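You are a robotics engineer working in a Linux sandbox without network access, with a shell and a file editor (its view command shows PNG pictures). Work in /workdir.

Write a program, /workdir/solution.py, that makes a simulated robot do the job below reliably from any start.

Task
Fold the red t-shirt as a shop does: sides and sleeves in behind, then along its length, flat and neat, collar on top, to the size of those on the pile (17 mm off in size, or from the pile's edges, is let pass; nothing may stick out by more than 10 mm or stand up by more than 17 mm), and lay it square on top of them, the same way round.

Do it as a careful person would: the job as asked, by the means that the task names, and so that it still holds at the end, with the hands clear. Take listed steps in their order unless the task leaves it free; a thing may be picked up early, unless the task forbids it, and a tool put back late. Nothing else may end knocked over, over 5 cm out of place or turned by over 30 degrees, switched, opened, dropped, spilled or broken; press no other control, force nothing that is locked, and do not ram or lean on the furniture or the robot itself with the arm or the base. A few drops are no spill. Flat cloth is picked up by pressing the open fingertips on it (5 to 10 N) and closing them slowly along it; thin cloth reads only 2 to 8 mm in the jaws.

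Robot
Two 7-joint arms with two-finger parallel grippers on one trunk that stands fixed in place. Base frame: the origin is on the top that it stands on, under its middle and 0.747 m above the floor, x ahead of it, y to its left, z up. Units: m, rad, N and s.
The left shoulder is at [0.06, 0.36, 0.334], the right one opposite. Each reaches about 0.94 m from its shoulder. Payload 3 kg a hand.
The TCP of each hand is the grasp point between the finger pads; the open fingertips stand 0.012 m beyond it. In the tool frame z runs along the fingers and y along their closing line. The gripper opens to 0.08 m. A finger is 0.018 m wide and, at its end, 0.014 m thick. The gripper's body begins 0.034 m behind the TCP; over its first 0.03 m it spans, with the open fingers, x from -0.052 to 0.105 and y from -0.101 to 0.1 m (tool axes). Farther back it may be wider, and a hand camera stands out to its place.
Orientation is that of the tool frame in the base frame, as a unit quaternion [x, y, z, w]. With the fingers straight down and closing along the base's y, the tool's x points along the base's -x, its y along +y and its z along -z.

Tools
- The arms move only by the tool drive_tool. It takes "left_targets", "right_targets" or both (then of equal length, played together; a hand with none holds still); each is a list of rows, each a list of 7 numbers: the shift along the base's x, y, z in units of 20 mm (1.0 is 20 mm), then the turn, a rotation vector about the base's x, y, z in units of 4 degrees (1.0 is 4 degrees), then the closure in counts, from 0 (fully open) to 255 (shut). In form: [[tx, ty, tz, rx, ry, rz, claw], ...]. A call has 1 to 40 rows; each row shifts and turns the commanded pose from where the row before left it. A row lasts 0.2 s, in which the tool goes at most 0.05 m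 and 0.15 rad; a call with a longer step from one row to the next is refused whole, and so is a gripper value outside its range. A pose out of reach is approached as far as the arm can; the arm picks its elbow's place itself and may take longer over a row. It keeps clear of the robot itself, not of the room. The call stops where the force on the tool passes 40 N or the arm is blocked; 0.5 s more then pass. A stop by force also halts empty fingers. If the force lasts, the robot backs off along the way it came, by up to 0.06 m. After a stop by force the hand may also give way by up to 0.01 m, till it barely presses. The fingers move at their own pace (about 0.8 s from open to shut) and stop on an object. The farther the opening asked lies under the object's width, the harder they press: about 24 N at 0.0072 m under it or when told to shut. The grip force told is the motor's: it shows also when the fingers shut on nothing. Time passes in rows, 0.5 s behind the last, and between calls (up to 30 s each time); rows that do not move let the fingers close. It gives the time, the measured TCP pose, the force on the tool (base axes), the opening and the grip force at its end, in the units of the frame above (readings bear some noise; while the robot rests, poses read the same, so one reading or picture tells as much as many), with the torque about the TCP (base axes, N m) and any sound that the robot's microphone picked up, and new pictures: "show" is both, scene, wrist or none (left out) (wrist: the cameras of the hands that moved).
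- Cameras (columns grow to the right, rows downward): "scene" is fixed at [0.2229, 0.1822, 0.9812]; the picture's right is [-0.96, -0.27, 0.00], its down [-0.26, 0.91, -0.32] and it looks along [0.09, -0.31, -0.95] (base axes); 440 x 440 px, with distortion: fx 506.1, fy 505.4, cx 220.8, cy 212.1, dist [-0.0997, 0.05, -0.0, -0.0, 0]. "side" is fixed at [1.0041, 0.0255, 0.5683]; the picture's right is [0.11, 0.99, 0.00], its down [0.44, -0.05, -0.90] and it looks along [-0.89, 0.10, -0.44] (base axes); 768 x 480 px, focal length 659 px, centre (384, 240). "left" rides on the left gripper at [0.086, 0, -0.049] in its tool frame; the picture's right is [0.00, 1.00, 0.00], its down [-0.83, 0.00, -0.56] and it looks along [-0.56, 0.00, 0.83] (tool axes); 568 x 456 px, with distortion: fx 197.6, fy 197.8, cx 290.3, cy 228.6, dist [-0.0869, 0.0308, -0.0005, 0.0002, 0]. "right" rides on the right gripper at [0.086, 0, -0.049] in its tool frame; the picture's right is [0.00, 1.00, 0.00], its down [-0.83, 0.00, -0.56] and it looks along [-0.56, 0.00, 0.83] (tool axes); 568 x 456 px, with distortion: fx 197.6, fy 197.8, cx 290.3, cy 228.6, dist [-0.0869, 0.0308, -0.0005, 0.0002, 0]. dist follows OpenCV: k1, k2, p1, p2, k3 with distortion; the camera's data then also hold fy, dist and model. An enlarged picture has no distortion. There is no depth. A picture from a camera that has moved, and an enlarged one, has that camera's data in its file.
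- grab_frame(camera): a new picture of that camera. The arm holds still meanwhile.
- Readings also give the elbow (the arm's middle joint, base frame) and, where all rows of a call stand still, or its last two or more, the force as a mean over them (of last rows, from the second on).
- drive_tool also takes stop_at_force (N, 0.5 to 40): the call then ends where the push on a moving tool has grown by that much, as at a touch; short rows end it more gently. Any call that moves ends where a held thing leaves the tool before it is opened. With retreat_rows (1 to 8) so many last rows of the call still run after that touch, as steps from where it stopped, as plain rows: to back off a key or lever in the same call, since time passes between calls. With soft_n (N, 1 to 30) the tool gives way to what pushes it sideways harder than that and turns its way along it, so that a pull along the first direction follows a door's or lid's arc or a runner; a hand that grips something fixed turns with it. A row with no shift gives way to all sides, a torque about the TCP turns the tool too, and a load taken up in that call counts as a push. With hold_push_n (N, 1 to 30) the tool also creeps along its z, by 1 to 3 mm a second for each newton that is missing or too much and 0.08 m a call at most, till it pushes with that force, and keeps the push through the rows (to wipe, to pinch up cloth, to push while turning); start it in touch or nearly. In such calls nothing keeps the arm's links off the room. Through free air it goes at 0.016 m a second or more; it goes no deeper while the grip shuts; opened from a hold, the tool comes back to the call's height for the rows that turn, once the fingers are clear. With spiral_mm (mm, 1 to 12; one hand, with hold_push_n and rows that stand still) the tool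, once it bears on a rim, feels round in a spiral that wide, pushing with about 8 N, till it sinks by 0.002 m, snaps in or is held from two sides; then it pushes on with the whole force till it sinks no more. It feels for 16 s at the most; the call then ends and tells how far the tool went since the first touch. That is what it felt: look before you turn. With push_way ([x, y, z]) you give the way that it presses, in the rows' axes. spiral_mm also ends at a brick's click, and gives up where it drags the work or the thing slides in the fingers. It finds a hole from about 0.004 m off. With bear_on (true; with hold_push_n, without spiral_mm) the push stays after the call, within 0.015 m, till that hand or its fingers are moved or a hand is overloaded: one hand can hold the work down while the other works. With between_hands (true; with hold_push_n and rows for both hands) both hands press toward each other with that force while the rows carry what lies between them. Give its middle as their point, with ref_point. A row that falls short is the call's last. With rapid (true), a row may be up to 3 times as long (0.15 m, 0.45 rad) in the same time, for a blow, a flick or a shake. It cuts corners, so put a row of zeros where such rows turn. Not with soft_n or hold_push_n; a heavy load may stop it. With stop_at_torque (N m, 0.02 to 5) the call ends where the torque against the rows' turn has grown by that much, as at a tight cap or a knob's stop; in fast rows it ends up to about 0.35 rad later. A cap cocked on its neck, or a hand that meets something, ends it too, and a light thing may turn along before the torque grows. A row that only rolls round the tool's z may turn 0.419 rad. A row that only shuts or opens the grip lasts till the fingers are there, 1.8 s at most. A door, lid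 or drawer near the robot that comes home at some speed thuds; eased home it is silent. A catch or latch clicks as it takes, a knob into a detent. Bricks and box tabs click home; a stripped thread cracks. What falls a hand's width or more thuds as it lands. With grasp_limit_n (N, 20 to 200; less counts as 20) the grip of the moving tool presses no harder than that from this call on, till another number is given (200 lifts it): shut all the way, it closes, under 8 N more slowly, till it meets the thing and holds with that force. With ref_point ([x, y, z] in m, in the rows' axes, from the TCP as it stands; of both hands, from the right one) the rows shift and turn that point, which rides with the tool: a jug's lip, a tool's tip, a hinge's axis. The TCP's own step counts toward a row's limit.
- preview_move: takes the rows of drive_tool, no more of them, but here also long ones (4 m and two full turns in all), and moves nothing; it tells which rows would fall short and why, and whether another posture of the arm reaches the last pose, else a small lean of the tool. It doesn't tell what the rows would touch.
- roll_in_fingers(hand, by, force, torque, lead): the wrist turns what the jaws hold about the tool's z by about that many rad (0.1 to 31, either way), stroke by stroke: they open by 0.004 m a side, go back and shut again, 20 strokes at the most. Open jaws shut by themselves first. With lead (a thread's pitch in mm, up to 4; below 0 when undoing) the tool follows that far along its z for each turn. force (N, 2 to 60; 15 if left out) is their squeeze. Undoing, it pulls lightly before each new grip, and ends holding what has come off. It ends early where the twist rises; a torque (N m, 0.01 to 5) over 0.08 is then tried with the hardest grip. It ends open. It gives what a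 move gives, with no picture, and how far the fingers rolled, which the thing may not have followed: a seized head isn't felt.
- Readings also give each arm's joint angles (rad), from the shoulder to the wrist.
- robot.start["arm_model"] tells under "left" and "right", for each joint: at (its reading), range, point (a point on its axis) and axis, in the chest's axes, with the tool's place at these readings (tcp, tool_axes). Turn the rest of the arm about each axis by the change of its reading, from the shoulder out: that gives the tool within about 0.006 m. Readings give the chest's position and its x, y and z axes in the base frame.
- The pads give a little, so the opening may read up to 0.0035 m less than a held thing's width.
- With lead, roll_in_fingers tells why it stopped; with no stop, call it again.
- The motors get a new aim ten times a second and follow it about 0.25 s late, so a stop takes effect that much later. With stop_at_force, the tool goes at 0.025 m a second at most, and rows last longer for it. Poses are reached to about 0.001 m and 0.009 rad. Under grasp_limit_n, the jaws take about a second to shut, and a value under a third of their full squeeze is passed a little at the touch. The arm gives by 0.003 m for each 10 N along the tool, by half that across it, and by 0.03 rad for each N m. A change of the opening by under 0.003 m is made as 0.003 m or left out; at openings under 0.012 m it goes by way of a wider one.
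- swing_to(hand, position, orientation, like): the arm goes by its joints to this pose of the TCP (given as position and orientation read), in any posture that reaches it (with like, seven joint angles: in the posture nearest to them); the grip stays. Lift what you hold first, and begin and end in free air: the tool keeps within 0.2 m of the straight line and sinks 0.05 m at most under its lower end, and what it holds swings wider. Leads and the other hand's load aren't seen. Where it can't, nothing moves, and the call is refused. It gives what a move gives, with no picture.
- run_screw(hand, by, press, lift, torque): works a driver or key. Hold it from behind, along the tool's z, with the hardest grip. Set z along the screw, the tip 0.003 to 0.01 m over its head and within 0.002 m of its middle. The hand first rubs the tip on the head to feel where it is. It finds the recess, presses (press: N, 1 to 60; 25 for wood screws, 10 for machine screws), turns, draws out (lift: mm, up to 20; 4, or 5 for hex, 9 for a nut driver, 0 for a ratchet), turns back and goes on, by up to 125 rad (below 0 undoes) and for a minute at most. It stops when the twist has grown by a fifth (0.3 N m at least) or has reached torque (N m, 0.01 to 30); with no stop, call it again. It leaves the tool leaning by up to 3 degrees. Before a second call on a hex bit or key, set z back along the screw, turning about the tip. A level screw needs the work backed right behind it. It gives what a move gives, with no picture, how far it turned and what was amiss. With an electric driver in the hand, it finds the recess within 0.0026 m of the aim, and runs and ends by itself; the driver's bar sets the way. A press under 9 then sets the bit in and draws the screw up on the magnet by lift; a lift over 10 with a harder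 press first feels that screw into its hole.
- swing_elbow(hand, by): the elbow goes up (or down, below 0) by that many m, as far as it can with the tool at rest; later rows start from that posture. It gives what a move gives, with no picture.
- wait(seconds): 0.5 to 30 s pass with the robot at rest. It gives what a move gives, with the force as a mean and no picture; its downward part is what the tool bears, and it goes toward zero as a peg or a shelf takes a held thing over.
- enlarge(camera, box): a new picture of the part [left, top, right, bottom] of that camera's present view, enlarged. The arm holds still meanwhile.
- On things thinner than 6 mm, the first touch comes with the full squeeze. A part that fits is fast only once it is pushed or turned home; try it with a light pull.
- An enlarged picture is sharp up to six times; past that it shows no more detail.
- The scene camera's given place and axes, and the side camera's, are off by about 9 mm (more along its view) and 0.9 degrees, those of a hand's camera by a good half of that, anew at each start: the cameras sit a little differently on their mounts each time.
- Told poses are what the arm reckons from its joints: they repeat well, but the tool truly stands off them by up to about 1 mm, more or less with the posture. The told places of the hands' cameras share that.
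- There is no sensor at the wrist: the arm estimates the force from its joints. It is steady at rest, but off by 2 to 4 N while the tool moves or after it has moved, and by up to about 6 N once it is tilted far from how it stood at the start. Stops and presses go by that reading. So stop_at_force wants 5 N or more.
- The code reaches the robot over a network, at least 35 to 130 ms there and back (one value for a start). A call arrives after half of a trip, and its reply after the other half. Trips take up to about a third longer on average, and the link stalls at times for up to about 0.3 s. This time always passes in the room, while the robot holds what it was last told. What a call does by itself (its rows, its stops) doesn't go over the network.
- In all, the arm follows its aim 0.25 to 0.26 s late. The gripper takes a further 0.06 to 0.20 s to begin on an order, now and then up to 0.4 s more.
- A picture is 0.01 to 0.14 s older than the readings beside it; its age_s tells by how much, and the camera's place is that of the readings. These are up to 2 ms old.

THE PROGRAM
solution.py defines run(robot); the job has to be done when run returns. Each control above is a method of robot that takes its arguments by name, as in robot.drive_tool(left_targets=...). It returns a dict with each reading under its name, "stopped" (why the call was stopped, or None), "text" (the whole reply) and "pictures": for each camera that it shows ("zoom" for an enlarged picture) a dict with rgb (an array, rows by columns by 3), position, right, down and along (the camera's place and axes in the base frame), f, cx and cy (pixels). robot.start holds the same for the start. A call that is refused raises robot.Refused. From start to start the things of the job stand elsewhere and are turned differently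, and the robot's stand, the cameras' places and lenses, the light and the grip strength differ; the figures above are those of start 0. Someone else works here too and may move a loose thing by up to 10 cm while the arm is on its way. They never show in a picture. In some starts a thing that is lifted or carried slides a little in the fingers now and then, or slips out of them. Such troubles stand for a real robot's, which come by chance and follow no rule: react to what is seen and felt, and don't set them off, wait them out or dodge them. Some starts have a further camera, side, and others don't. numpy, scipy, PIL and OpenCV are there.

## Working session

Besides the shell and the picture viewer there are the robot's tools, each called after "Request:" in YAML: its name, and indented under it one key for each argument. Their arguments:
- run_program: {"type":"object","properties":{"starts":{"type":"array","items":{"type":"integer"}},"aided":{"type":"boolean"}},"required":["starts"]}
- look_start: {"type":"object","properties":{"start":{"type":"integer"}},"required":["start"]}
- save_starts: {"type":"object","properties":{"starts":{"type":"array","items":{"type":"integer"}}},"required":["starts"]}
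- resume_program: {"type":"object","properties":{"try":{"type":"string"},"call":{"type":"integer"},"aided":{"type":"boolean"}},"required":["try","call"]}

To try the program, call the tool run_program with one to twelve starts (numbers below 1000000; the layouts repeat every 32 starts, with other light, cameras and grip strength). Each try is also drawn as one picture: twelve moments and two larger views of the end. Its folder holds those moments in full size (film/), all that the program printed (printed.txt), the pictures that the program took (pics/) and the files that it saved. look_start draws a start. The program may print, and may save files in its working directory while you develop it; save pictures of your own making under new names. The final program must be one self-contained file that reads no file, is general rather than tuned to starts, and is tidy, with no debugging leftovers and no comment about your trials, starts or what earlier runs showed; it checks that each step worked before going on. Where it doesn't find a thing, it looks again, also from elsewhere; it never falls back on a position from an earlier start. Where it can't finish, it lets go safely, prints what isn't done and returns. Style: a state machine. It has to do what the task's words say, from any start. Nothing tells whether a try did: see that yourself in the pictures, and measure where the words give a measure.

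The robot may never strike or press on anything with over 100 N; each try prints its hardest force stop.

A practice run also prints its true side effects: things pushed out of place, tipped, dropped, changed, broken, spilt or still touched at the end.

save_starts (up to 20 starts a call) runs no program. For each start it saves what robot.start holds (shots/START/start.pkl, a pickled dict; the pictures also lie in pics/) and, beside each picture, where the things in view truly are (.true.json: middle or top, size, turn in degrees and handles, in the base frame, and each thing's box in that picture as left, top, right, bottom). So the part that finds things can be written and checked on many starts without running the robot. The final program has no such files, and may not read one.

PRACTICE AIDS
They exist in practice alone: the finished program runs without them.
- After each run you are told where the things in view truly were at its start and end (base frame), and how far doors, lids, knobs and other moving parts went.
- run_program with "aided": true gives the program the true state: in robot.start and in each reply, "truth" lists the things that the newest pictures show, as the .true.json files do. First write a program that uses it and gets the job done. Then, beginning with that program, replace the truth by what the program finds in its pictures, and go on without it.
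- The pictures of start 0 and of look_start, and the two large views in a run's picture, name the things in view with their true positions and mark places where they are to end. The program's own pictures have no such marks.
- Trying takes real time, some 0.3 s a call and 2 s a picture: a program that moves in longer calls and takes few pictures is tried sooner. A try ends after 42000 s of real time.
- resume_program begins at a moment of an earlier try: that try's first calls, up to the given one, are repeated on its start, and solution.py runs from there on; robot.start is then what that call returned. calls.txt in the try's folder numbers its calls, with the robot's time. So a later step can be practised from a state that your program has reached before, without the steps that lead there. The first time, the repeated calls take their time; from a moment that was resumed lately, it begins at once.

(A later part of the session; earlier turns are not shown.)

```bash
cd /workdir/dev; cat m40_hands.py
```

```text
# ----------------------------------------------------------------------------------------------
# Handling cloth
# ----------------------------------------------------------------------------------------------

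HOVER, LIGHT_PUSH = 0.09, 0.002
# How far the pile stays behind a hand that draws it along.
LAG = 0.008
# How much of a folded shirt is taken between the fingers to carry it, and how far it then hangs down.
BITE, HANGING = 0.07, 0.19
WORK_AREA = ((-0.1, -0.75), (0.75, 0.75))
# Poses of the left hand for a wide view, as place, yaw and pitch; those of the right hand are opposite.
WIDE_VIEWS = (([0.375, 0.3, 0.49], 0, 22), ([0.33, 0.5, 0.47], 35, 10), ([0.36, 0.22, 0.49], -10, 0))


class Grip:
    """Where to pinch, along which heading the fingers close, and by how many degrees that may be off."""

    def __init__(self, place, closing, play=12, opening=0.03, lean=(0.0, 0.0)):
        self.place, self.closing, self.play = np.asarray(place, float), closing, play
        self.opening, self.lean = opening, lean


def part(ways, first, last=None):
    return {hand: w[first:last] for hand, w in ways.items()}


def tip_rise(pitch):
    """How high the middle of a pitched fingertip stands when its edge touches."""
    return 0.008 * abs(math.sin(math.radians(pitch)))


def excess(*amounts):
    """The sum of the squares of those amounts that are above zero, in square centimetres."""
    return sum(np.maximum(0, 100 * amount) ** 2 for amount in amounts)


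def mirrored(half):
    """The corners round a shape, from those along its left half."""
    return np.vstack([half, np.array(half)[::-1] * [1, -1, 1]])


def filled(corners):
    """Places all over the shape with these corners; further columns are blended along with them."""
    corners = np.array(corners, float)
    rim = np.vstack([np.linspace(a, b, int(norm((b - a)[:2]) / 0.08) + 1, endpoint=False)
                     for a, b in zip(corners, np.roll(corners, -1, axis=0))])
    middle = rim.mean(axis=0)
    return np.vstack([rim, (rim[::2] + middle) / 2, middle])


class Bench:
    """The robot at its table: looks, finds room, and pinches, carries and lets go of cloth."""

    def __init__(self, robot):
        self.robot, self.body = robot, Body(robot)
        self.table = self.pile = None
        self.camera_shifts = {hand: np.zeros(3) for hand in HANDS}
        self.camera_turns = {hand: np.zeros(3) for hand in HANDS}

    def set_pile(self, pile):
        self.pile = self.body.pile = pile

    # Looking

    def picture(self, hand, data=None):
        picture = Picture(data or self.robot.grab_frame(camera=hand)["pictures"][hand])
        picture.correct(self.body.measured(hand), self.camera_shifts[hand], self.camera_turns[hand])
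        return picture

    def enlarged(self, hand, picture, points):
        pixels = np.clip(picture.project(points), 0, picture.size)
        box = np.r_[pixels.min(axis=0), pixels.max(axis=0)].astype(int)
        if (box[2:] - box[:2]).min() < 20:
            return picture
        return self.picture(hand, self.robot.enlarge(camera=hand, box=box.tolist())["pictures"]["zoom"])

    def go(self, ways):
        """Takes empty hands to these waypoints, one for each."""
        ways = {h: [w] for h, w in ways.items() if norm(self.body.now[h].pose[:3] - w.tip) > 0.01}
        if ways:
            self.begin(self.body.plan([ways]))

    def view(self, place, yaw, pitch):
        """Takes the left hand to this pose, and the right one opposite."""
        self.go({h: Way(np.multiply(place, [1, SIDE[h], 1]), yaw * SIDE[h], pitch, give=EXACT) for h in HANDS})

    def rest(self):
        """Takes the hands to where they see the table from the mast to its edge."""
        deep = np.interp(self.table.far, [0.52, 0.68], [0, 1])
        self.view(rest_place("left") + 0.08 * deep * UP, 0, 18 - 3 * deep)

    def stand_aside(self, hand):
        self.go({hand: Way(np.array([0.31, 0.58 * SIDE[hand], 0.3]), 40 * SIDE[hand], 10, give=EXACT)})

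    def look(self, thickness=0.005):
        """The outline of the red shirt on the table, seen by both hands."""
        height = self.table.height + thickness
        self.rest()
        for next_view in (*WIDE_VIEWS, None):
            pictures = {h: self.picture(h) for h in HANDS}
            rough = Outline(pictures.values(), is_red, height, self.table, Grid(*WORK_AREA, 0.005))
            if rough.area > 0.006:
                low, high = rough.points.min(axis=0) - 0.05, rough.points.max(axis=0) + 0.05
                corners = np.array([[x, y, height] for x in (low[0], high[0]) for y in (low[1], high[1])])
                outline = Outline([self.enlarged(h, p, corners) for h, p in pictures.items()],
                                  is_red, height, self.table, Grid(low, high, 0.0015))
                if outline.area > 0.006:
                    return outline
            if next_view:
                self.view(*next_view)
        raise Lost("the red t-shirt is not in sight")

    def look_down(self, place, height, shifts=(0.0,)):
        """Close pictures of this place from above, with a hand shifted sideways by so much for each."""
        hand = self.nearest_first(place)[0]
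        bearing = heading(place - self.body.arms[hand].foot)
        plan = self.body.plan([{hand: [Way(at(Frame(place, yaw).place([0.063, shift]), height + 0.25), yaw, 18, give=EXACT)
                                       for shift in shifts]} for yaw in bearing + np.array([0, 30, -30, 70, -70])])
        corners = np.array([at(place + 0.2 * direction(a), height) for a in range(0, 360, 30)])
        self.begin(plan)
        pictures = [self.enlarged(hand, self.picture(hand), corners)]
        for way in plan.ways[hand][1:]:
            self.check(self.body.move({hand: [way]}))
            pictures.append(self.enlarged(hand, self.picture(hand), corners))
        return pictures

    def look_at_pile(self, *colours):
        """The outline of what lies on the pile, for each of these colours."""
        middle, top = self.pile.middle, self.pile.top
        pictures, grid = self.look_down(middle, top), Grid(middle - 0.2, middle + 0.2, 0.0015)
        return [Outline(pictures, colour, top + 0.011, self.table, grid) for colour in colours]

    def unmoved(self, outline, hand, place):
        """Whether the hand's camera still sees the outline round this place."""
        grid = Grid(place[:2] - 0.08, place[:2] + 0.08, 0.002)
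        picture = self.picture(hand)
        rgb, seen = grid.flatten(picture, outline.height)
        seen &= picture.unhidden(np.dstack([grid.xy, np.full(grid.shape, outline.height)])) & outline.shows(grid.xy)
        inside = seen & (outline.grid.sample(outline.plain, grid.xy) > 0.012)
        outside = seen & (outline.depth(grid.xy) < -0.02)
        if not outside.any():
            return True
        red = is_red(*tones(rgb, outside))
        return (inside & ~red).sum() <= 0.15 * inside.sum() and (outside & red).sum() <= 0.15 * outside.sum()

    # Finding room

    def awkward(self, hand, xy, height):
        """A rough price for bringing the fingertips to these places."""
        arms = self.body.arms
        own, other, mast = (np.linalg.norm(xy - p, axis=-1) for p in (arms[hand].foot, arms[OTHER[hand]].foot, 0))
        passing = (xy[..., 0] - arms[hand].foot[0]) / own * norm(arms["left"].foot - arms["right"].foot)
        amounts = [np.interp(height, [0.1, 0.33], [0.235, 0.15]) - own, (own - 0.74) / 3, own - 0.86, 0.22 - other,
                   (0.16 - passing) * (own > 0.65),
                   np.interp(height, [0.1, 0.2], [0.16, 0.13]) - mast, (0.1 - self.pile.beside(xy)) * (height < 0.04)]
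        return (excess(*amounts, *[xy @ normal + 0.12 - far for normal, far in self.body.walls])
                + 0.05 * (height < 0.1) * excess(0.31 - own, 0.25 - mast))

    def crowded(self, xy, margin=0.0, overhang=0.0):
        """A rough price for laying cloth at these places."""
        return excess(0.015 + margin - overhang - self.table.inset(xy),
                      *[0.03 + margin + xy @ outward - far for outward, far in self.table.sides],
                      2 * (0.015 + margin - self.pile.beside(xy)),
                      2 * (0.07 + margin - np.linalg.norm(xy, axis=-1)),
                      1.5 * (margin - beside_plates(xy)))

    def sites(self, angles, cloth, hands, price=None, count=3):
        """The frames that leave the most room, the best one first.

        In the frame's own axes, cloth lists the corners with the overhang allowed there, and hands lists
        each hand's places with their heights. price adds to that, by origin and angle.
        """
        origins = Grid((0.0, -0.5), (0.68, 0.5), 0.0125).xy.reshape(-1, 2)
        angles, cloth = np.array(angles, float), filled(cloth)
        cloth[-1, 2] = -0.07  # with its middle near the edge, cloth slides off the table
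        prices = np.zeros((len(angles), len(origins)))
        for row, angle in zip(prices, angles):
            turn = Frame((0, 0), angle)
            row += 0.5 * self.crowded(origins[:, None] + turn.place(cloth[:, :2]), overhang=cloth[:, 2]).sum(axis=1)
            good = row < row.min() + 150
            row[good] += price(origins[good], angle) if price else 0
            for hand, places in hands.items():
                places = np.array(places, float)
                row[good] += self.awkward(hand, origins[good, None] + turn.place(places[:, :2]), places[:, 2]).sum(axis=1)
            row[~good] = np.inf
        found, dearest = [], 2 * prices.min() + 30
        while len(found) < count and prices.min() < dearest:
            i, j = np.unravel_index(prices.argmin(), prices.shape)
            found.append(Frame(origins[j], angles[i]))
            prices[np.ix_(np.abs(wrap(angles - angles[i])) < 12, np.linalg.norm(origins - origins[j], axis=1) < 0.03)] = np.inf
        return found

    def routes(self, shifts, cloth=None):
        """For each of these shifts of the pile, a price for drawing it there and the shift at which the route bends."""
        rim = self.pile.frame.place(packet_pattern()[::4])
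        bends = shifts[:, None] * [[0.5, 0.5], [1, 0], [0, 1], [1, 0.4], [0.4, 1]]
        plate_gap, prices = min(beside_plates(rim).min() - 0.003, 0.01), 0
        for stop in (bends / 3, 2 * bends / 3, bends, *(bends + share * (shifts[:, None] - bends) for share in (0.3, 0.6, 1))):
            rims = rim + stop[:, :, None]
            prices += excess(plate_gap - beside_plates(rims), 0.07 - np.linalg.norm(rims, axis=-1),
                             -0.03 - self.table.inset(rims), cloth.depth(rims) + 0.02 if cloth else 0).max(axis=-1)
        prices = 20 * prices + 30 * (np.linalg.norm(bends, axis=-1) + np.linalg.norm(shifts[:, None] - bends, axis=-1))
        return prices.min(axis=1), bends[np.arange(len(shifts)), prices.argmin(axis=1)]

    def open_place(self, hand):
        """The middle of the free part of the table."""
        ring = [[*(0.15 * direction(a)), 0] for a in range(0, 360, 45)]
        return self.sites([0], ring, {hand: [[0, 0, 0]]},
                          lambda origins, _: 20 * np.linalg.norm(origins - [0.32, 0], axis=1), 1)[0].origin

    # Moving

    @staticmethod
    def check(stopped):
        if stopped:
            raise Trouble(f"a move was stopped: {stopped}")

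    def begin(self, plan):
        """Takes the hands to the start of a plan, by way of free air where they are hemmed in."""
        try:
            self.check(self.body.begin(plan))
        except NoWay:
            self.lift()
            self.check(self.body.begin(plan))

    def pinching(self, grips, carry, level=None):
        """The ways to take these grips, carry them along these waypoints and let go: one for each turn of the hands."""
        level, choices = self.table.height if level is None else level, []
        for hand, grip in grips.items():
            bearing = heading(grip.place - self.body.arms[hand].foot)
            end = next(way.tip for way in reversed(carry[hand]) if way.tip is not None)
            leave = [Way(claw=claw_for(grip.opening)), Way(end + 0.03 * UP),
                     Way(end + 0.05 * UP + 0.06 * unit(rest_place(hand) - end), give=FREE)]
            choices.append([[Way(at(grip.place, level + HOVER), bearing + turn, give=(grip.play, 20, 0), lean=grip.lean),
                             Way(at(grip.place, level + 0.03)), Way(at(grip.place, level), claw=claw_for(grip.opening))]
                            + carry[hand] + leave
                            for turn in sorted((wrap(grip.closing + k - bearing) for k in (90, -90)), key=abs)])
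        return [dict(zip(grips, ways)) for ways in itertools.product(*choices)]

    def folding(self, spans, closing, thickness):
        """The ways to fold with both hands. Each span is a place to pinch and the place to lay it on."""
        def apart(start):
            outward = start - spans[:, 0].mean(axis=0)
            return np.interp(norm(outward), [0.06, 0.13], [22, 0]) * unit(outward)

        def arc(start, end):
            middle, level = (start + end) / 2, self.table.height + 0.008
            ways = [Way(at(middle + (start - middle) * math.cos(a), level + 0.75 * norm(start - middle) * math.sin(a)),
                        speed=0.15) for a in np.radians([45, 90, 135])]
            ways[1].give, ways[1].lean = (15, 20, 20), apart(start)
            return ways + [Way(at(end, self.table.height + thickness), give=(15, 20, 12),
                               lean=20 * unit(end - start) + apart(start), speed=0.12)]

        orders = sorted((dict(zip(HANDS, np.array(order))) for order in (spans, spans[::-1])),
                        key=lambda order: sum(self.awkward(h, span, 0).sum() - 20 * SIDE[h] * span[0, 1]
                                              for h, span in order.items()))
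        return [ways for order in orders for ways in self.pinching(
            {h: Grip(span[0], closing, 15, 0.026, apart(span[0])) for h, span in order.items()},
            {h: arc(*span) for h, span in order.items()})]

    def sliding(self, places, frame, goal):
        """The ways to slide cloth from one frame to another with both hands, on two of these places of its own."""
        turn, middle = wrap(goal.angle - frame.angle), places.mean(axis=0)
        steps = int(abs(turn) // 15) + 1
        paths = np.array([frame.toward(goal, share, middle).place(places) for share in np.linspace(0, 1, steps + 1)])
        left, right = ((self.awkward(h, paths, 0) + excess(0.035 - self.table.inset(paths))).max(axis=0) for h in HANDS)
        apart = paths[:, :, None] - paths[:, None]
        prices = left[:, None] + right + (0.3 * excess(0.24 - np.linalg.norm(apart, axis=-1))
                                          + 0.02 * excess(0.15 - apart[..., 1])).max(axis=0)
        options = []
        for pair in zip(*np.unravel_index(np.argsort(prices, axis=None)[:9:4], prices.shape)):
            options += self.pinching(
                {h: Grip(paths[0, i], heading(paths[:, i].mean(axis=0) - self.body.arms[h].foot) + 90 - turn / 2, 60, 0.02)
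                 for h, i in zip(HANDS, pair)},
                {h: [Way(at(place, self.table.height), spin=turn / steps, speed=0.1) for place in paths[1:, i]]
                 for h, i in zip(HANDS, pair)})
        return options

    def laying(self, frame, level, pile, hands=HANDS):
        """The ways to lift a folded shirt by its fold and lay it on a pile, collar end first.

        The pinches reach in as far as the sleeves, so that the side folds don't swing open as it hangs.
        """
        goal, hang = pile.frame, pile.top + HANGING
        turn = wrap(goal.angle - frame.angle)
        halfway = Frame((frame.place([0.08, 0]) + goal.place([0.225, 0])) / 2, frame.angle + turn / 2)
        halfway.origin[0] = max(halfway.origin[0], 0.3)
        steps = [(frame, 0.04, level + 0.1, 0, 15), (frame, 0.08, hang + 0.03, 0, 25),
                 (halfway, 0, hang + 0.04, turn / 2, 30), (goal, 0.225, hang + 0.03, turn / 2, 35),
                 (goal, 0.215, hang, 0, 35), (goal, 0.12, hang - 0.095, 0, 30), (goal, BITE - 0.024, pile.top + 0.014, 0, 12)]
        grips, ways = {}, {}
        for hand in hands:
            side = SIDE[hand] * np.sign(goal.axes[1, 1]) * (len(hands) - 1)
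            grips[hand] = Grip(frame.place([BITE / 2 - 0.004, 0.05 * side]), frame.angle, 3 + 9 * abs(side),
                               BITE + 0.008, 15 * side * frame.axes[1])
            ways[hand] = [Way(at(site.place([along, 0.05 * side]), height), give=(10 * abs(side), 12, roll), spin=spin,
                              lean=20 * side * site.axes[1], speed=0.15, rows=3) for site, along, height, spin, roll in steps]
        return self.pinching(grips, ways, level)

    def dragging(self, legs):
        """The ways to draw the pile through these shifts, by a hand on its top."""
        places, top = self.pile.middle + np.array(legs), self.pile.top
        return [ways for hand in self.nearest_first(places[0]) for ways in self.pinching(
            {hand: Grip(self.pile.middle, heading(places[0] - self.body.arms[hand].foot) + 90, 60, 0.075)},
            {hand: [Way(at(place, top), speed=0.08) for place in places]}, top)]

    def patting(self, own, opening):
        """The ways to press on the top of the pile at this place of its own, with the fingers across it."""
        place = self.pile.frame.place(own)
        return [ways for hand in self.nearest_first(place) for ways in self.pinching(
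            {hand: Grip(place, self.pile.frame.angle + 90, 10, opening)}, {hand: [Way(at(place, self.pile.top))]}, self.pile.top)]

    def nearest_first(self, place):
        return sorted(HANDS, key=lambda hand: norm(place - self.body.arms[hand].foot))

    def cost(self, options, enough=14.0, pile=None):
        """The cost of the easiest of these moves with the pile standing so; infinite where there is no way."""
        self.body.pile = pile or self.pile
        try:
            return self.body.plan(options, enough).cost
        except NoWay:
            return math.inf
        finally:
            self.body.pile = self.pile

    def holds(self, hand):
        return self.body.now[hand].claw == SHUT and self.body.opening(hand) > 0.0008

    def yielded(self, hand):
        """How far the fingertips stand above the place that they are told."""
        return self.body.tip(hand)[2] - self.body.now[hand].pose[2]

    def press(self, ways, thickness):
        """Goes gently down toward these waypoints till the fingertips bear on cloth of at most this thickness.

        The push is felt by how far the arm gives. Gives the places to tell the hands for a light push. These
        always lie above the table top, on which the closing fingers would judder.
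        """
        body = self.body
        floors = {h: w.tip + tip_rise(w.pitch) * UP for h, w in ways.items()}
        self.check(body.move({h: [Way(floors[h] + (thickness + left) * UP, claw=w.claw, speed=speed)
                                  for left, speed in ((0.024, 0.15), (0.009, 0.04), (0.004, 0.013))] for h, w in ways.items()}))
        unloaded, free = {h: np.clip(self.yielded(h), -0.004, 0.001) for h in ways}, body.last
        lowest = {h: self.table.height + tip_rise(w.pitch) + 0.0005 - unloaded[h] for h, w in ways.items()}

        def bears(hand):
            force = body.last[hand + "_ft_force"][2] - free[hand + "_ft_force"][2]
            return (self.yielded(hand) - unloaded[hand] > (0.0008 if force > 2 else 0.0016)
                    or body.now[hand].pose[2] < lowest[hand] + 0.0002)

        while True:
            steps = {h: [Way(at(floors[h], max(body.now[h].pose[2] - 0.0025, lowest[h])))] for h in ways if not bears(h)}
            if not steps:
                return {h: at(floors[h], max(body.tip(h)[2] - unloaded[h] - LIGHT_PUSH, lowest[h])) for h in ways}
            if any(body.tip(h)[2] < floors[h][2] - 0.012 for h in steps):
                raise Trouble("the fingertips found nothing to bear on")
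            self.check(body.move(steps))

    def touch(self, plan, outline, thickness):
        """Sets the fingertips on the cloth as planned, unless it has been moved. Gives the places for a light push."""
        self.begin(plan)
        if outline and not all(self.unmoved(outline, hand, w[2].tip) for hand, w in plan.ways.items()):
            raise Trouble("the t-shirt is no longer where it was seen")
        return self.press({h: w[2] for h, w in plan.ways.items()}, thickness)

    def pinch(self, plan, outline, thickness):
        """Takes the grips of a plan. Gives the rest of the plan."""
        body, tips = self.body, self.touch(plan, outline, thickness)
        for _ in range(4):
            openings = np.arange(max(map(body.opening, tips)), 0.012, -0.006)
            stopped = body.move({h: [Way(tip, claw=claw_for(opening)) for opening in openings]
                                 + [Way(tip, claw=SHUT), Way(tip + 0.011 * UP)] for h, tip in tips.items()})
            # Cloth that buckles between the closing fingers may be told as lost.
            if not stopped or "left the tool" not in stopped:
                break
        self.check(stopped)
        if not all(self.holds(hand) for hand in plan.ways):
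            raise Trouble("a pinch took no cloth")
        return part(plan.ways, 3)

    def push(self, plan, outline, thickness, deeper=0.0):
        """Slides what is under the open fingertips along a plan."""
        tips = self.touch(plan, outline, thickness)
        ways = {h: [Way(w.tip + (tip[2] - deeper - plan.ways[h][2].tip[2]) * UP, w.yaw, w.pitch, w.roll, EXACT, speed=w.speed)
                    for w in plan.ways[h][2:]] for h, tip in tips.items()}
        self.check(self.body.move(part(ways, 0, -3)))
        self.leave(ways)

    def drag(self, shift, thickness, cloth=None):
        """Draws the pile along by this shift, round the outline of cloth on the table."""
        bend = self.routes(shift[None], cloth)[1][0]
        self.stand_aside(self.nearest_first(self.pile.middle + bend)[1])
        self.push(self.body.plan(self.dragging((bend, shift + LAG * unit(shift - bend)))), None, thickness, LIGHT_PUSH)
        self.set_pile(self.pile.moved(shift))

    def carry(self, ways):
        """Carries the pinched cloth along the rest of a plan and lets go of it."""
        self.check(self.body.move(part(ways, 0, -3)))
        if not all(self.holds(hand) for hand in ways):
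            raise Trouble("the cloth slipped out of the fingers")
        self.leave(ways)

    def leave(self, ways):
        """Makes the last steps of a plan, which open the hands and lift them, as far as there is room."""
        self.check(self.try_moves(part(ways, -3, last) for last in (None, -1, -2)))

    def try_moves(self, moves):
        """Makes the first of these moves that there is room for."""
        for ways in moves:
            try:
                return self.body.move(ways)
            except NoWay:
                continue
        return None

    def let_go(self):
        """Puts down on the table whatever is held, opens the hands and lifts them clear."""
        body, level = self.body, self.table.height
        holding = [h for h in HANDS if self.holds(h)]
        if holding and max(body.tip(h)[2] for h in holding) > level + 0.05:
            middle = np.mean([body.tip(h) for h in holding], axis=0)
            shift = at(self.open_place(holding[0]) - middle[:2], 0)
            self.try_moves({h: [Way(body.tip(h) + share * shift, give=FREE),
                                Way(at(body.tip(h) + share * shift, level + height), give=FREE)] for h in holding}
                           for height in (0.05, 0.1) for share in (1.0, 0.7, 0.4))
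        body.move({h: [Way(claw=claw_for(0.04))] for h in HANDS})
        self.lift()

    def lift(self):
        """Raises the hands that are low, and takes them apart."""
        body = self.body
        for hand in sorted(HANDS, key=lambda h: -body.tip(h)[2]):
            tip = body.tip(hand)
            outward, apart = unit(tip[:2] - body.arms[hand].foot), unit((tip - body.tip(OTHER[hand]))[:2])
            shifts = 0.04 * apart, 0.06 * outward, 0.1 * direction(0), -0.08 * outward
            self.try_moves({hand: [Way(tip + at(shift, 0.1) / 4), Way(at(tip[:2] + shift, body.table + height), give=give)]}
                           for height in (0.2, 0.1) if body.table + height > tip[2] + 0.02
                           for give in (FREE, None) for shift in shifts)
```

```bash
cd /workdir/dev; sed -n 1,330p m50_job.py
```

```text
# ----------------------------------------------------------------------------------------------
# The job, as a state machine: each state does one step and gives the state that follows.
# ----------------------------------------------------------------------------------------------

# The size to fold to: the shirt loses some length and gains some width on its way to the pile.
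FOLDED, TOLERANCE, STICKING_OUT = np.array([0.235, 0.181]), 0.017, 0.012
WIDTH, SIDE_DRIFT, LENGTH_DRIFT = FOLDED[1] - 0.007, 0.008, -0.003
# The middle of the room that the spread shirt takes, and its radius.
WORK_MIDDLE, WORK_RADIUS = np.array([0.3, 0.0]), 0.26
PILE_SHIFTS = Grid((-0.26, -0.46), (0.33, 0.47), 0.02).xy.reshape(-1, 2).round(3)
MOST_STEPS, MOST_TROUBLES = 150, 12


def cheapest(choices, cost, enough):
    """The lowest cost and its choice; the search ends at one that is low enough."""
    best = (math.inf, None)
    for choice in choices:
        best = min(best, (cost(choice), choice), key=lambda pair: pair[0])
        if best[0] < enough:
            break
    return best


def scattered(shifts, prices, count):
    """So many of the shifts, by price, with no two close together."""
    prices = prices.copy()
    for _ in range(count):
        shift = shifts[prices.argmin()]
        prices[np.linalg.norm(shifts - shift, axis=1) < 0.045] = np.inf
        yield shift


class Job:
    def __init__(self, robot):
        self.bench = Bench(robot)
        self.body = self.bench.body
        self.outline = self.frame = self.goal = self.home = self.shift = None
        self.released, self.edges, self.creases = {}, {}, {}
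        self.hem_lays = self.slides = self.misses = 0
        self.ridged = False
        self.resume = self.survey
        self.undone = "the t-shirt is not folded"

    def run(self):
        state, troubles = self.resume, 0
        for _ in range(MOST_STEPS):
            try:
                state = state()
            except Trouble as trouble:
                print(f"{state.__name__}: {trouble}")
                troubles += 1
                if isinstance(trouble, Lost) or troubles == MOST_TROUBLES:
                    break
                if isinstance(trouble, Untidy):
                    self.resume, self.undone = self.make_room, "the t-shirt is not folded"
                state = self.recover
            if state is None:
                return
        self.give_up()

    def recover(self):
        self.bench.let_go()
        return self.resume

    def give_up(self):
        try:
            self.bench.let_go()
            if self.home is not None:
                self.return_pile()
        except Trouble as trouble:
            print(f"clearing up: {trouble}")
        print(f"Not done: {self.undone}.")

    # Getting to know the place

    def survey(self):
        """Finds the table's edge and the pile from high up."""
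        bench, body = self.bench, self.body
        balls = np.vstack([body.arms[h].balls(np.array(body.robot.start[h + "_joint angles"])) for h in HANDS])
        for view in WIDE_VIEWS:
            bench.view(*view)
            pictures = [bench.picture(h) for h in HANDS]
            if bench.table is None:
                table = bench.table = Table(pictures)
                # The room beyond the edge counts as free only where the arms stood in it at the start.
                open_ahead = (np.tile(BALL_RADII, 2) - table.inset(balls)).max() > 0.03
                behind = max(-table.normal @ arm.foot for arm in body.arms.values())
                body.walls = [(table.normal, table.far + (0.35 if open_ahead else 0.0)), (-table.normal, behind + 0.28)]
            try:
                bench.set_pile(Pile(pictures, bench.table))
            except Trouble:
                continue
            bench.table.settle_sides(bench.pile.frame.place(packet_pattern()))
            self.resume = self.gauge
            return self.gauge
        raise Lost("the pile is not in sight")

    def gauge(self):
        """Touches a bare spot of the table with each hand, and sets its camera right by the fingertips."""
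        bench, body = self.bench, self.body
        cloth = bench.look(0.02).points[::40]
        ring = [[*(0.1 * direction(a)), 0] for a in range(0, 360, 45)]
        heights = []
        for hand in HANDS:
            def price(origins, _):
                gaps = np.linalg.norm(origins[:, None] - cloth, axis=2).min(axis=1)
                return excess(0.12 - gaps) + 10 * np.linalg.norm(origins - [0.4, 0.1 * SIDE[hand]], axis=1)

            spot = bench.sites([0], ring, {hand: [[0, 0, 0]]}, price, 1)[0].origin
            plan = body.plan([{hand: [Way(at(spot, HOVER), heading(spot - body.arms[hand].foot), give=(30, 10, 0), claw=0),
                                      Way(at(spot, 0.012)), Way(at(spot, -0.025), speed=0.006), Way(at(spot, HOVER))]}])
            bench.begin(plan)
            bench.check(body.move(part(plan.ways, 0, 2)))
            self.place_camera(hand)
            if not body.move(part(plan.ways, 2, 3), stop_at_force=6):
                raise Trouble("the table top was not felt")
            heights.append(body.tip(hand)[2] - tip_rise(body.now[hand].pose[4]))
            bench.check(body.move(part(plan.ways, 3)))
            bench.rest()
        body.table = bench.table.height = float(np.mean(heights))
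        return self.align_cameras

    def place_camera(self, hand):
        pose = self.body.measured(hand)
        around = pose[:3] + np.array([[x, y, 0] for x in (-0.03, 0.025) for y in (-0.07, 0.07)]) @ rotation(pose).T
        self.bench.camera_shifts[hand] += camera_shift(self.bench.enlarged(hand, self.bench.picture(hand), around), pose)

    def align_cameras(self):
        """Turns each hand about its camera, and sets the camera's axes right so that its pictures agree."""
        bench, body = self.bench, self.body
        self.resume = self.make_room
        shots = {h: [(bench.picture(h), body.measured(h))] for h in HANDS}
        for yaw, pitch in ((-40, 18), (0, -15), (40, 18)):
            turned = rotation([0, 0, 0, yaw, pitch, 0])
            bench.check(body.move({h: [Way(picture.position + turned @ ((pose[:3] - picture.position) @ rotation(pose)),
                                           yaw, pitch, give=EXACT)] for h, ((picture, pose), *_) in shots.items()}))
            for hand in HANDS:
                shots[hand].append((bench.picture(hand), body.measured(hand)))
        bench.camera_turns = {h: camera_turn(*zip(*shots[h]), bench.table.height) for h in HANDS}
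        return self.make_room

    def make_room(self):
        """Draws the pile aside if it stands where the shirt has to be spread."""
        bench, pile = self.bench, self.bench.pile
        self.resume = self.make_room
        if pile.beside(WORK_MIDDLE) > WORK_RADIUS:
            return self.inspect
        outline = bench.look()
        outline = outline if pile.beside(outline.middle) > 0.03 else None
        hand = bench.nearest_first(pile.middle)[0]
        prices, bends = bench.routes(PILE_SHIFTS, outline)
        prices += (excess(WORK_RADIUS + 0.07 - pile.beside(WORK_MIDDLE - PILE_SHIFTS))
                   + 3 * bench.awkward(hand, pile.middle + PILE_SHIFTS, pile.top)
                   + excess(0.13 - bench.table.inset(pile.middle + PILE_SHIFTS)))
        self.shift_pile(PILE_SHIFTS[prices.argmin()], 0.025, outline)
        return self.inspect

    def shift_pile(self, shift, thickness, cloth=None):
        """Draws the pile along and looks where it has got to."""
        bench = self.bench
        self.home = bench.pile.middle if self.home is None else self.home
        bench.drag(shift, thickness, cloth)
        seen, = bench.look_at_pile(is_blue if cloth else is_red_or_blue)
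        if seen.area < 0.02:
            raise Trouble("the pile is not in sight")
        off = seen.middle - bench.pile.middle
        bench.set_pile(bench.pile.moved(off))
        if norm(off) > 0.03:
            raise Trouble("the pile has not come all the way")

    # Spreading the shirt out

    def inspect(self):
        """Looks at the unfolded shirt and chooses the next step."""
        self.resume, self.edges, self.slides = self.inspect, {}, 0
        outline = self.outline = self.bench.look()
        if self.bench.pile.beside(outline.points).min() < -0.02:
            return self.gather
        self.frame = outline.hem()
        if self.frame is None:
            return self.spread if self.far_corners() else self.draw_out
        whole = outline.refine(self.frame, pattern())
        places = whole.place(mirrored([[0.15, 0.13, 0], [0.27, 0.185, 0], [0.325, 0.22, 0], [0.365, 0.15, 0],
                                       [0.4, 0.06, 0]])[:, :2])
        if self.hem_lays and ((outline.depth(places) > 0) | ~outline.shows(places)).all() and whole.scale.min() > 0.93:
            self.frame = Frame(whole.origin, whole.angle)
            return self.turn_round if outline.printed > 0.0015 else self.fold_side
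        return self.lay_by_hem if self.hem_lays < 3 else self.draw_out

    def lowest_corners(self):
        """The corners that hung down while two hands held the shirt, the lowest one first."""
        hull = self.outline.hull()
        drops = (hull - self.released["right"]) @ perp(self.released["left"] - self.released["right"])
        return hull[np.argsort(-drops)[:max(1, np.sum(drops > 0.6 * drops.max()))]]

    def far_corners(self):
        """The two corners farthest apart, the left one first, but not the same two again; None if they are too close."""
        hull, again = self.outline.hull(), len(self.released) == 2
        pair = max(itertools.product(self.lowest_corners() if again else hull, hull), key=lambda p: norm(p[0] - p[1]))
        left, right = sorted(pair, key=lambda corner: -corner[1])
        return (left, right) if norm(left - right) > (0.36 if again else 0.41) and left[1] > right[1] + 0.1 else None

    def lead_corner(self):
        """The corner to draw the shirt out by, and the hand for it: the one that hung lowest, if the shirt has hung."""
        if len(self.released) == 1:
            (hand, place), = self.released.items()
            return self.outline.farthest(place), OTHER[hand]
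        if len(self.released) == 2:
            corner = self.lowest_corners()[0]
            return corner, self.bench.nearest_first(corner)[0]
        return self.outline.farthest(self.outline.middle), "right"

    def handle(self, plan, thickness):
        """Pinches, carries and lets go as planned."""
        self.misses += 1
        ways = self.bench.pinch(plan, self.outline, thickness)
        self.released, self.misses = {}, 0
        self.bench.carry(ways)

    def shake_out(self, plan):
        self.handle(plan, 0.008)
        self.released, self.hem_lays = {hand: ways[-3].tip[:2] for hand, ways in plan.ways.items()}, 0
        return self.inspect

    def inset(self, least):
        """How far from the edge to pinch: farther after each pinch that failed."""
        return least + 0.003 * min(self.misses, 3)

    def gather(self):
        """Brings the shirt to the free part of the table as a heap."""
        bench, floor = self.bench, self.bench.table.height
        level, lift = floor, 0.06 if bench.pile.beside(self.outline.points).min() > 0 else 0.35
        if bench.pile.beside(self.outline.points).max() < 0.09:
            self.outline, level = *bench.look_at_pile(is_red), bench.pile.top
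        outline = self.outline
        inner = outline.points[outline.depth(outline.points) > 0.5 * outline.depths[outline.mask].max()][::10]
        places = {h: inner[np.argmin(bench.awkward(h, inner, level) - 30 * outline.depth(inner)
                                     + excess(0.04 - bench.table.inset(inner)))] for h in HANDS}
        hand = min(HANDS, key=lambda h: bench.awkward(h, places[h], level) - SIDE[h] * places[h][1])
        place, goal = places[hand], bench.open_place(hand)
        bench.stand_aside(OTHER[hand])
        self.handle(self.body.plan(bench.pinching(
            {hand: Grip(place, heading(place - self.body.arms[hand].foot) + 90, 60, 0.05)},
            {hand: [Way(at(place, level + lift)), Way(at(goal, level + lift), give=FREE), Way(at(goal, floor + 0.04))]},
            level)), 0.03)
        return self.inspect

    def draw_out(self):
        """Lifts the shirt by one corner and lays it down at full length, which shows the corner opposite."""
        return self.draw(*self.lead_corner())

    def turn_round(self):
        """Draws the shirt out with its sides changed over, so that it comes to lie on its other face next time."""
        own = self.frame.own(self.outline.points)
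        return self.draw(self.outline.points[np.argmax(own[:, 1] + 0.1 * own[:, 0])], "right")

    def draw(self, corner, hand):
        bench, level = self.bench, self.bench.table.height
        place, outward = self.outline.tip(corner, self.inset(0.012))
        if bench.awkward(hand, place, 0) + bench.crowded(place, 0.01) > 6:
            return self.gather
        bench.stand_aside(OTHER[hand])
        cloth = mirrored([[0, 0.07, 0], [0.12, 0.11, 0.02], [0.3, 0.1, 0.03], [0.52, 0.02, 0]])
        hands = {hand: [[-0.03, 0, 0.53], [0.45, 0, 0.07], [0.52, 0, 0]], OTHER[hand]: [[0, 0, 0]]}
        across = 90 * SIDE[hand]
        options = []
        for site in bench.sites(across + np.arange(-45, 46, 5), cloth, hands, lambda origins, angle: (
                ((angle - across) / 30) ** 2 + 0.1 * excess(-SIDE[hand] * origins[:, 1] - 0.22)
                + 10 * np.linalg.norm(origins + 0.26 * direction(angle) - [0.33, 0], axis=1)), 4):
            ways = [Way(at((place + self.outline.middle) / 2, level + 0.2), give=FREE),
                    Way(at(site.place([-0.03, 0]), level + 0.53), give=FREE), Way(rows=2),
                    Way(at(site.place([0.08, 0]), level + 0.42), give=FREE),
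                    Way(at(site.place([0.45, 0]), level + 0.07), give=FREE),
                    Way(at(site.place([0.52, 0]), level + 0.02), give=FREE)]
            options += bench.pinching({hand: Grip(place, outward + 90, 12, 0.032)}, {hand: ways})
        try:
            plan = self.body.plan(options)
        except NoWay:
            return self.gather
        return self.shake_out(plan)

    def spread(self):
        """Hangs the shirt between two corners and lays it down away from the robot."""
        bench, level = self.bench, self.bench.table.height
        grips = {h: Grip(*self.outline.tip(corner, self.inset(0.016)), 45, 0.036)
                 for h, corner in zip(HANDS, self.far_corners())}
        apart = norm(grips["left"].place - grips["right"].place)
        half = np.clip(0.44, apart + 0.005, apart + 0.06) / 2
        cloth = mirrored([[0, 0.16, 0], [0.15, 0.17, 0], [0.33, 0.22, 0.11]])
        hands = {h: [[-0.04, SIDE[h] * half, 0.35], [0.3, SIDE[h] * half, 0.02], [0, SIDE[h] * 0.15, 0]] for h in HANDS}
        options = []
        for site in bench.sites(range(-30, 31, 5), cloth, hands, lambda origins, angle: (
                (angle / 15) ** 2 + 20 * np.linalg.norm(origins - [0.16, 0], axis=1)
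                + 100 * np.maximum(0, 0.35 - bench.table.inset(origins)))):
            room = min(bench.table.inset(site.place([0, side * half])) for side in (1, -1))
            end = min(0.33, (room - 0.04) / (site.axes[0] @ bench.table.normal))
            ways = {h: [Way(at(site.place([0.12, SIDE[h] * half]), level + 0.37), give=FREE),
                        Way(at(site.place([-0.04, SIDE[h] * half]), level + 0.37), give=FREE, speed=0.2), Way(rows=2),
                        Way(at(site.place([0.07, SIDE[h] * half]), level + 0.28), give=FREE),
                        Way(at(site.place([end, SIDE[h] * half]), level + 0.37 - end), give=FREE),
                        Way(at(site.place([end, SIDE[h] * half]), level + 0.02))] for h in HANDS}
            options += bench.pinching(grips, ways)
        try:
            plan = self.body.plan(options, 25)
        except NoWay:
            return self.draw_out
        return self.shake_out(plan)

    def lay_by_hem(self):
        """Raises the hem till the collar falls open, and lays the shirt down toward the robot.

        The sleeves stay on the table all the while: in the air they would droop and come to lie underneath.
        """
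        bench, level, frame = self.bench, self.bench.table.height, self.frame
        own = frame.own(self.outline.points)
        own = own[own[:, 0] < 0.05]
        corners = [frame.place(own[np.argmax(side * own[:, 1] - own[:, 0])] + self.inset(0.011) * np.array([1, -side]))
                   for side in (1, -1)]
        angle = heading(corners[0] - corners[1]) - 90
        grips = {h: Grip(corner, angle + 30 * SIDE[h], 35) for h, corner in zip(HANDS, corners)}
        half, top = norm(corners[0] - corners[1]) / 2 + 0.001, 0.29 + 0.015 * self.hem_lays
        cloth = mirrored([[0, BODY, 0], [0.25, BODY, 0.03], [*SLEEVE_TIP, 0.08], [0.42, 0.09, 0.13]])
        hands = {h: [[0.01, SIDE[h] * half, 0.02], [0.3, SIDE[h] * half, top]] for h in HANDS}

        def price(origins, turn):
            sleeves = origins[:, None] + Frame((0, 0), turn).place(SLEEVE_TIP * [[1, 1], [1, -1]])
            aside = (origins - frame.place([SLEEVE_TIP[0], 0])) @ direction(turn + 90)
            return ((turn / 20) ** 2 + ((turn - angle) / 15) ** 2 + (aside / 0.03) ** 2
```

```bash
cd /workdir/dev; sed -n 331,600p m50_job.py
```

```text
                    + 0.3 * excess(0.5 - bench.table.inset(origins)) ** 0.5
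                    + np.minimum(excess(0.05 - bench.table.inset(sleeves)), 12).sum(axis=1))

        options = []
        for site in bench.sites(range(-40, 41, 5), cloth, hands, price, 4):
            ahead = np.clip(min(site.own(frame.origin)[0], bench.table.inset(site.origin) - 0.39), 0.025, 0.12)
            path = [(ahead + 0.12, 0.2), (ahead + 0.25, top - 0.02), (ahead + 0.27, top), (ahead + 0.27, top),
                    (ahead + 0.13, 0.23), (0.055, 0.07), (0.01, 0.012)]
            ways = {h: [Way(at(site.place([along, SIDE[h] * half]), level + height), give=(15, 40, 30), rows=2)
                        for along, height in path] for h in HANDS}
            for first, *_ in ways.values():
                first.spin = wrap(site.angle - angle)
            options += bench.pinching(grips, ways)
        try:
            plan = self.body.plan(options, 25)
        except NoWay:
            return self.draw_out
        self.handle(plan, 0.002)
        self.hem_lays += 1
        return self.inspect

    # Folding

    def shape(self):
        return pattern(self.edges.get(-1, -1.0), self.edges.get(1, 1.0))

    def check_folds(self):
        """Finds the shirt as it should lie by now, measures its side folds and chooses the next fold."""
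        self.resume = self.check_folds
        outline = self.outline = self.bench.look()
        fitted = outline.fit(self.shape(), self.frame.angle + np.arange(-60, 61, 4))
        frame = self.frame = Frame(fitted.origin, fitted.angle)
        if outline.agreement(frame.place(self.shape()), 0.015).mean() < 0.5:
            raise Untidy("the t-shirt has lost its shape")
        for side, wanted in self.edges.items():
            edge = outline.edge(frame, 1, side, 0.02, 0.39)
            self.creases[side] = np.poly1d(np.polyfit(*edge.T, 1) if len(edge) > 25 else [wanted])
            if (np.abs(edge[:, 1] - wanted) > 0.025).any():
                raise Untidy("a side fold is not straight")
        return self.fold_side if len(self.edges) < 2 else self.fold_length

    def side_spans(self, side):
        """Where to pinch the hem and the sleeve of one side, and where to lay them, in the shirt's own axes."""
        own, spans = self.frame.own(self.outline.points) * [1, side], []
        sleeve = SLEEVE_TIP
        if self.outline.shows(self.frame.place([SLEEVE_TIP * [1, side]]))[0]:
            sleeve = own[np.argmax(own[:, 1] - 0.3 * np.abs(own[:, 0] - SLEEVE_TIP[0]))]
        for place in (own[np.argmax(own[:, 1] - own[:, 0])] + [self.inset(0.012), -self.inset(0.009)],
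                      sleeve + [-0.003, -self.inset(0.012)]):
            crease = side * self.creases[-side](place[0]) + WIDTH if self.edges else WIDTH / 2
            spans.append([place, [place[0], 2 * (crease + SIDE_DRIFT) - place[1]]])
        return np.array(spans) * [1, side]

    def fold_side(self):
        """Folds a side in over the back, sleeve and all."""
        self.resume = self.check_folds
        spans = {side: self.side_spans(side) for side in (1, -1) if side not in self.edges}
        side = min(spans, key=lambda s: self.fold_price(self.frame.place(spans[s])))
        plan = self.plan_fold(spans[side], 90, 0.014)
        if plan is None:
            return self.slide
        self.handle(plan, 0.002)
        self.edges[side], self.slides = spans[side][..., 1].mean() - side * SIDE_DRIFT, 0
        return self.check_folds

    def fold_length(self):
        """Folds the upper half back over the lower one, so that the collar comes to lie on top."""
        own = self.frame.own(self.outline.points)
        middle = (self.creases[1] + self.creases[-1]) / 2
        shoulders = []
        for side in (1, -1):
            place = np.array([SHOULDER, self.creases[side](SHOULDER) - side * 0.016])
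            if self.outline.shows(self.frame.place([place + [0.01, 0]]))[0]:
                place[0] = own[np.abs(own[:, 1] - place[1]) < 0.002, 0].max()
            shoulders.append(place)
        crease, spans = LENGTH - FOLDED[0], []
        for along, across in shoulders - np.array([self.inset(0.027), 0]):
            landing = 2 * (crease + LENGTH_DRIFT) - along
            spans.append([[along, across], [landing, across + middle(landing) - middle(along)]])
        plan = self.plan_fold(np.array(spans), 0, 0.022)
        if plan is None:
            return self.slide
        self.handle(plan, 0.006)
        self.frame = Frame(self.frame.place([crease, middle(crease)]), self.frame.angle + 180)
        self.shift, self.slides = None, 0
        return self.measure_pile

    def fold_price(self, spans):
        """A rough price for a fold with these spans; leading axes are kept."""
        prices = []
        for left, right in itertools.permutations(np.moveaxis(spans, -3, 0)):
            prices.append(self.bench.awkward("left", left, 0) + self.bench.awkward("right", right, 0)
                          + 0.05 * excess(right[..., 1] - left[..., 1] + 0.15 - 0.6 * np.linalg.norm(left - right, axis=-1)))
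        return np.min(np.sum(prices, axis=-1), axis=0) + 4 * excess(0.03 - self.bench.table.inset(spans[..., 0, :])).sum(axis=-1)

    def plan_fold(self, spans, closing, thickness):
        """The plan for a fold. Where there is no room for it, gives None and sets the goal to slide the shirt to."""
        bench, frame, cloth = self.bench, self.frame, self.shape()[::10]
        middle = cloth.mean(axis=0)

        def options(site):
            return bench.folding(site.place(spans), site.angle + closing, thickness)

        def cost(site):
            return bench.cost(options(site), 25) if bench.table.inset(site.place(spans[:, 0])).min() > 0.012 else math.inf

        def price(origins, angle):
            turn = Frame((0, 0), angle)
            shifts = origins + turn.place(middle) - frame.place(middle)
            halfway = Frame(frame.place(middle), (angle + frame.angle) / 2).place(cloth - middle) + shifts[:, None] / 2
            return (self.fold_price(origins[:, None, None] + turn.place(spans)) + ((angle - frame.angle) / 40) ** 2
                    + 0.02 * excess(np.linalg.norm(shifts, axis=1)) + 0.3 * bench.crowded(halfway, -0.01, 0.15).sum(axis=1))

        here = cost(frame)
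        if here > 50 and self.slides < 4:
            overhangs = [0.0 if np.sign(across) in self.edges else 0.4 * abs(across) for across in cloth[:, 1]]
            there, self.goal = cheapest(bench.sites(frame.angle + np.arange(-108, 109, 6), np.c_[cloth, overhangs], {}, price, 10),
                                        cost, 25)
            if there < 0.6 * here:
                return None
        return self.body.plan(options(frame) if here < math.inf else [], 25)

    def slide(self):
        """Slides the flat shirt toward where there is room for the next step."""
        bench = self.bench
        places = self.frame.own(self.outline.grid.xy[::16, ::16].reshape(-1, 2))
        places = places[(self.outline.depth(self.frame.place(places)) > 0.025) & (places[:, 0] < 0.38)]
        middle = places.mean(axis=0)
        goals = [self.frame.toward(self.goal, share, middle) for share in (1.0, 0.6, 0.35)]
        goal = cheapest(goals, lambda site: bench.cost(bench.sliding(places, self.frame, site), 20), 60)[1] or self.goal
        bench.push(self.body.plan(bench.sliding(places, self.frame, goal), 20), self.outline, 0.002 + 0.005 * len(self.edges))
        self.frame = goal
        self.slides += 1
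        return self.resume

    # Laying the shirt on the pile

    def measure_pile(self):
        """Measures the pile from close above, and finds how far it has to come for both hands to reach over it."""
        bench, pile = self.bench, self.bench.pile
        self.resume = self.measure_pile
        bench.rest()
        first, second, above = bench.look_down(pile.middle, pile.top, (-0.05, 0.05, 0.0))
        pile.measure_height(first, second, bench.table)
        pile.measure([above], bench.table)
        self.shift = self.pile_shift() if self.shift is None else np.zeros(2)
        return self.check_packet

    def pile_shift(self):
        bench, pile = self.bench, self.bench.pile

        def cost(shift):
            stand = pile.moved(shift)
            return bench.cost(bench.laying(stand.frame, stand.top + 0.05, stand), pile=stand) + 8 * shift.any()

        prices = bench.routes(PILE_SHIFTS)[0]
        for hand in HANDS:
            across = SIDE[hand] * np.sign(pile.frame.axes[1, 1]) * 0.05
            for along, height in ((0.03, 0.08), (0.225, 0.26)):
                prices += bench.awkward(hand, pile.frame.place([along, across]) + PILE_SHIFTS, height)
        shift = cheapest([np.zeros(2), *scattered(PILE_SHIFTS, prices, 8)], cost, 30)[1]
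        return np.zeros(2) if shift is None else shift

    def check_packet(self):
        """Measures the folded shirt on the table and chooses what has to be moved before it can go on the pile."""
        bench = self.bench
        self.resume = self.check_packet
        outline = self.outline = bench.look(0.012)
        cloth = packet_pattern(FOLDED)
        fitted = outline.fit(cloth, self.frame.angle + np.arange(-40, 41, 4))
        self.frame = Frame(fitted.origin, fitted.angle)
        longer, wider = np.ptp(self.frame.own(outline.points), axis=0) - FOLDED
        # A collar that stands up makes the shirt look short, and falls flat when it is carried.
        if not -0.055 < longer < 0.02 or abs(wider) > 0.022 or outline.printed < 0.001:
            raise Untidy("the folded t-shirt has not got the size of the others, with its front on top")
        self.undone = "the folded t-shirt does not lie on the pile"
        stands, cloth = [bench.pile.moved(leg) for leg in (bench.routes(self.shift[None])[1][0], self.shift)], cloth[::10]

        def in_the_way(xy):
            return sum(excess(0.025 - stand.beside(xy)).sum(axis=-1) for stand in stands) * self.shift.any()

        def price(origins, angle):
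            return ((wrap(angle - bench.pile.frame.angle) / 25) ** 2
                    + 3 * in_the_way(origins[:, None] + Frame((0, 0), angle).place(cloth))
                    + 20 * np.linalg.norm(origins + 0.11 * direction(angle) - [0.35, 0], axis=1))

        def cost(site):
            if in_the_way(site.place(cloth)) > 4:
                return math.inf
            return bench.cost(bench.laying(site, bench.table.height, stands[1]), 25, stands[1])

        here = cost(self.frame)
        if here > 60 and self.slides < 3:
            grips = {h: [[0.03, SIDE[h] * np.sign(bench.pile.frame.axes[1, 1]) * 0.05, 0]] for h in HANDS}
            sites = bench.sites(self.frame.angle + np.arange(-70, 71, 5), np.c_[cloth, 0 * cloth[:, 0]], grips, price)
            there, goal = cheapest(sites, cost, 45)
            if there <= 0.7 * here:
                self.goal = goal or sites[0]
                return self.slide
        return self.fetch_pile if self.shift.any() and here < math.inf else self.carry

    def fetch_pile(self):
        """Draws the pile to where both hands reach over it."""
        self.resume = self.measure_pile
        self.shift_pile(self.shift, 0.008, self.outline)
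        return self.measure_pile

    def carry(self):
        """Lays the folded shirt on the pile: with both hands, which keeps it flatter, or else with one."""
        bench, level = self.bench, self.bench.table.height
        try:
            plan = self.body.plan(bench.laying(self.frame, level, bench.pile), 25)
        except NoWay:
            hand = bench.nearest_first(bench.pile.middle)[0]
            bench.stand_aside(OTHER[hand])
            plan = self.body.plan(bench.laying(self.frame, level, bench.pile, [hand]))
        ways = bench.pinch(plan, self.outline, 0.012)
        self.resume, self.ridged = self.check_pile, len(ways) == 1
        bench.carry(ways)
        return self.pat

    def pat(self):
        """Presses the fold flat. A ridge along the front is smoothed first, by opening the fingers on it."""
        bench = self.bench
        bench.rest()
        strokes = [([0.15, 0], 0.025, 0.06), ([0.085, 0], 0.025, 0.06)] if self.ridged else [([0.1, 0], 0.05, 0.05)]
        for own, first, last in strokes + [([0.028, 0.04], 0.05, 0.05), ([0.028, -0.04], 0.05, 0.05)]:
            try:
                plan = self.body.plan(bench.patting(own, first), 40)
            except NoWay:
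                continue
            (hand, tip), = bench.touch(plan, None, 0.012).items()
            bench.check(self.body.move({hand: [Way(tip, claw=claw_for(opening)) for opening in np.arange(first, last + 0.001, 0.007)]
                                        + plan.ways[hand][1::-1]}))
        return self.check_pile

    def check_pile(self):
        """Compares the edges of the shirt with those of the pile under it."""
        pile = self.bench.pile
        self.resume = self.check_pile
        shirt, both = self.bench.look_at_pile(is_red, is_red_or_blue)
        if not shirt.area or pile.beside(shirt.points).min() > 0:
            return self.check_packet
        self.outline, beyond = shirt, pile.overhang(shirt.points)
        print(f"edges beyond those of the pile, in mm: {np.round(1000 * beyond.T).astype(int).tolist()}")
        uncovered = pile.overhang(both.points) - beyond
        if beyond.max() > STICKING_OUT or max(-beyond.min(), uncovered.max(), np.abs(beyond.sum(axis=0)).max()) > TOLERANCE:
            raise Untidy("the t-shirt does not lie square on the pile")
        self.undone, self.resume = "the pile is not back in its place", self.finish
        return self.finish

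    def return_pile(self):
        """Draws the pile back to where it stood."""
        self.bench.rest()
        if norm(self.home - self.bench.pile.middle) > 0.02:
            self.shift_pile(self.home - self.bench.pile.middle, 0.016)
        self.home = None
        return self.finish

    def finish(self):
        if self.home is not None:
            return self.return_pile
        self.bench.rest()
        print("Done: the red t-shirt lies folded on the pile.")
        return None


def run(robot):
    Job(robot).run()
```

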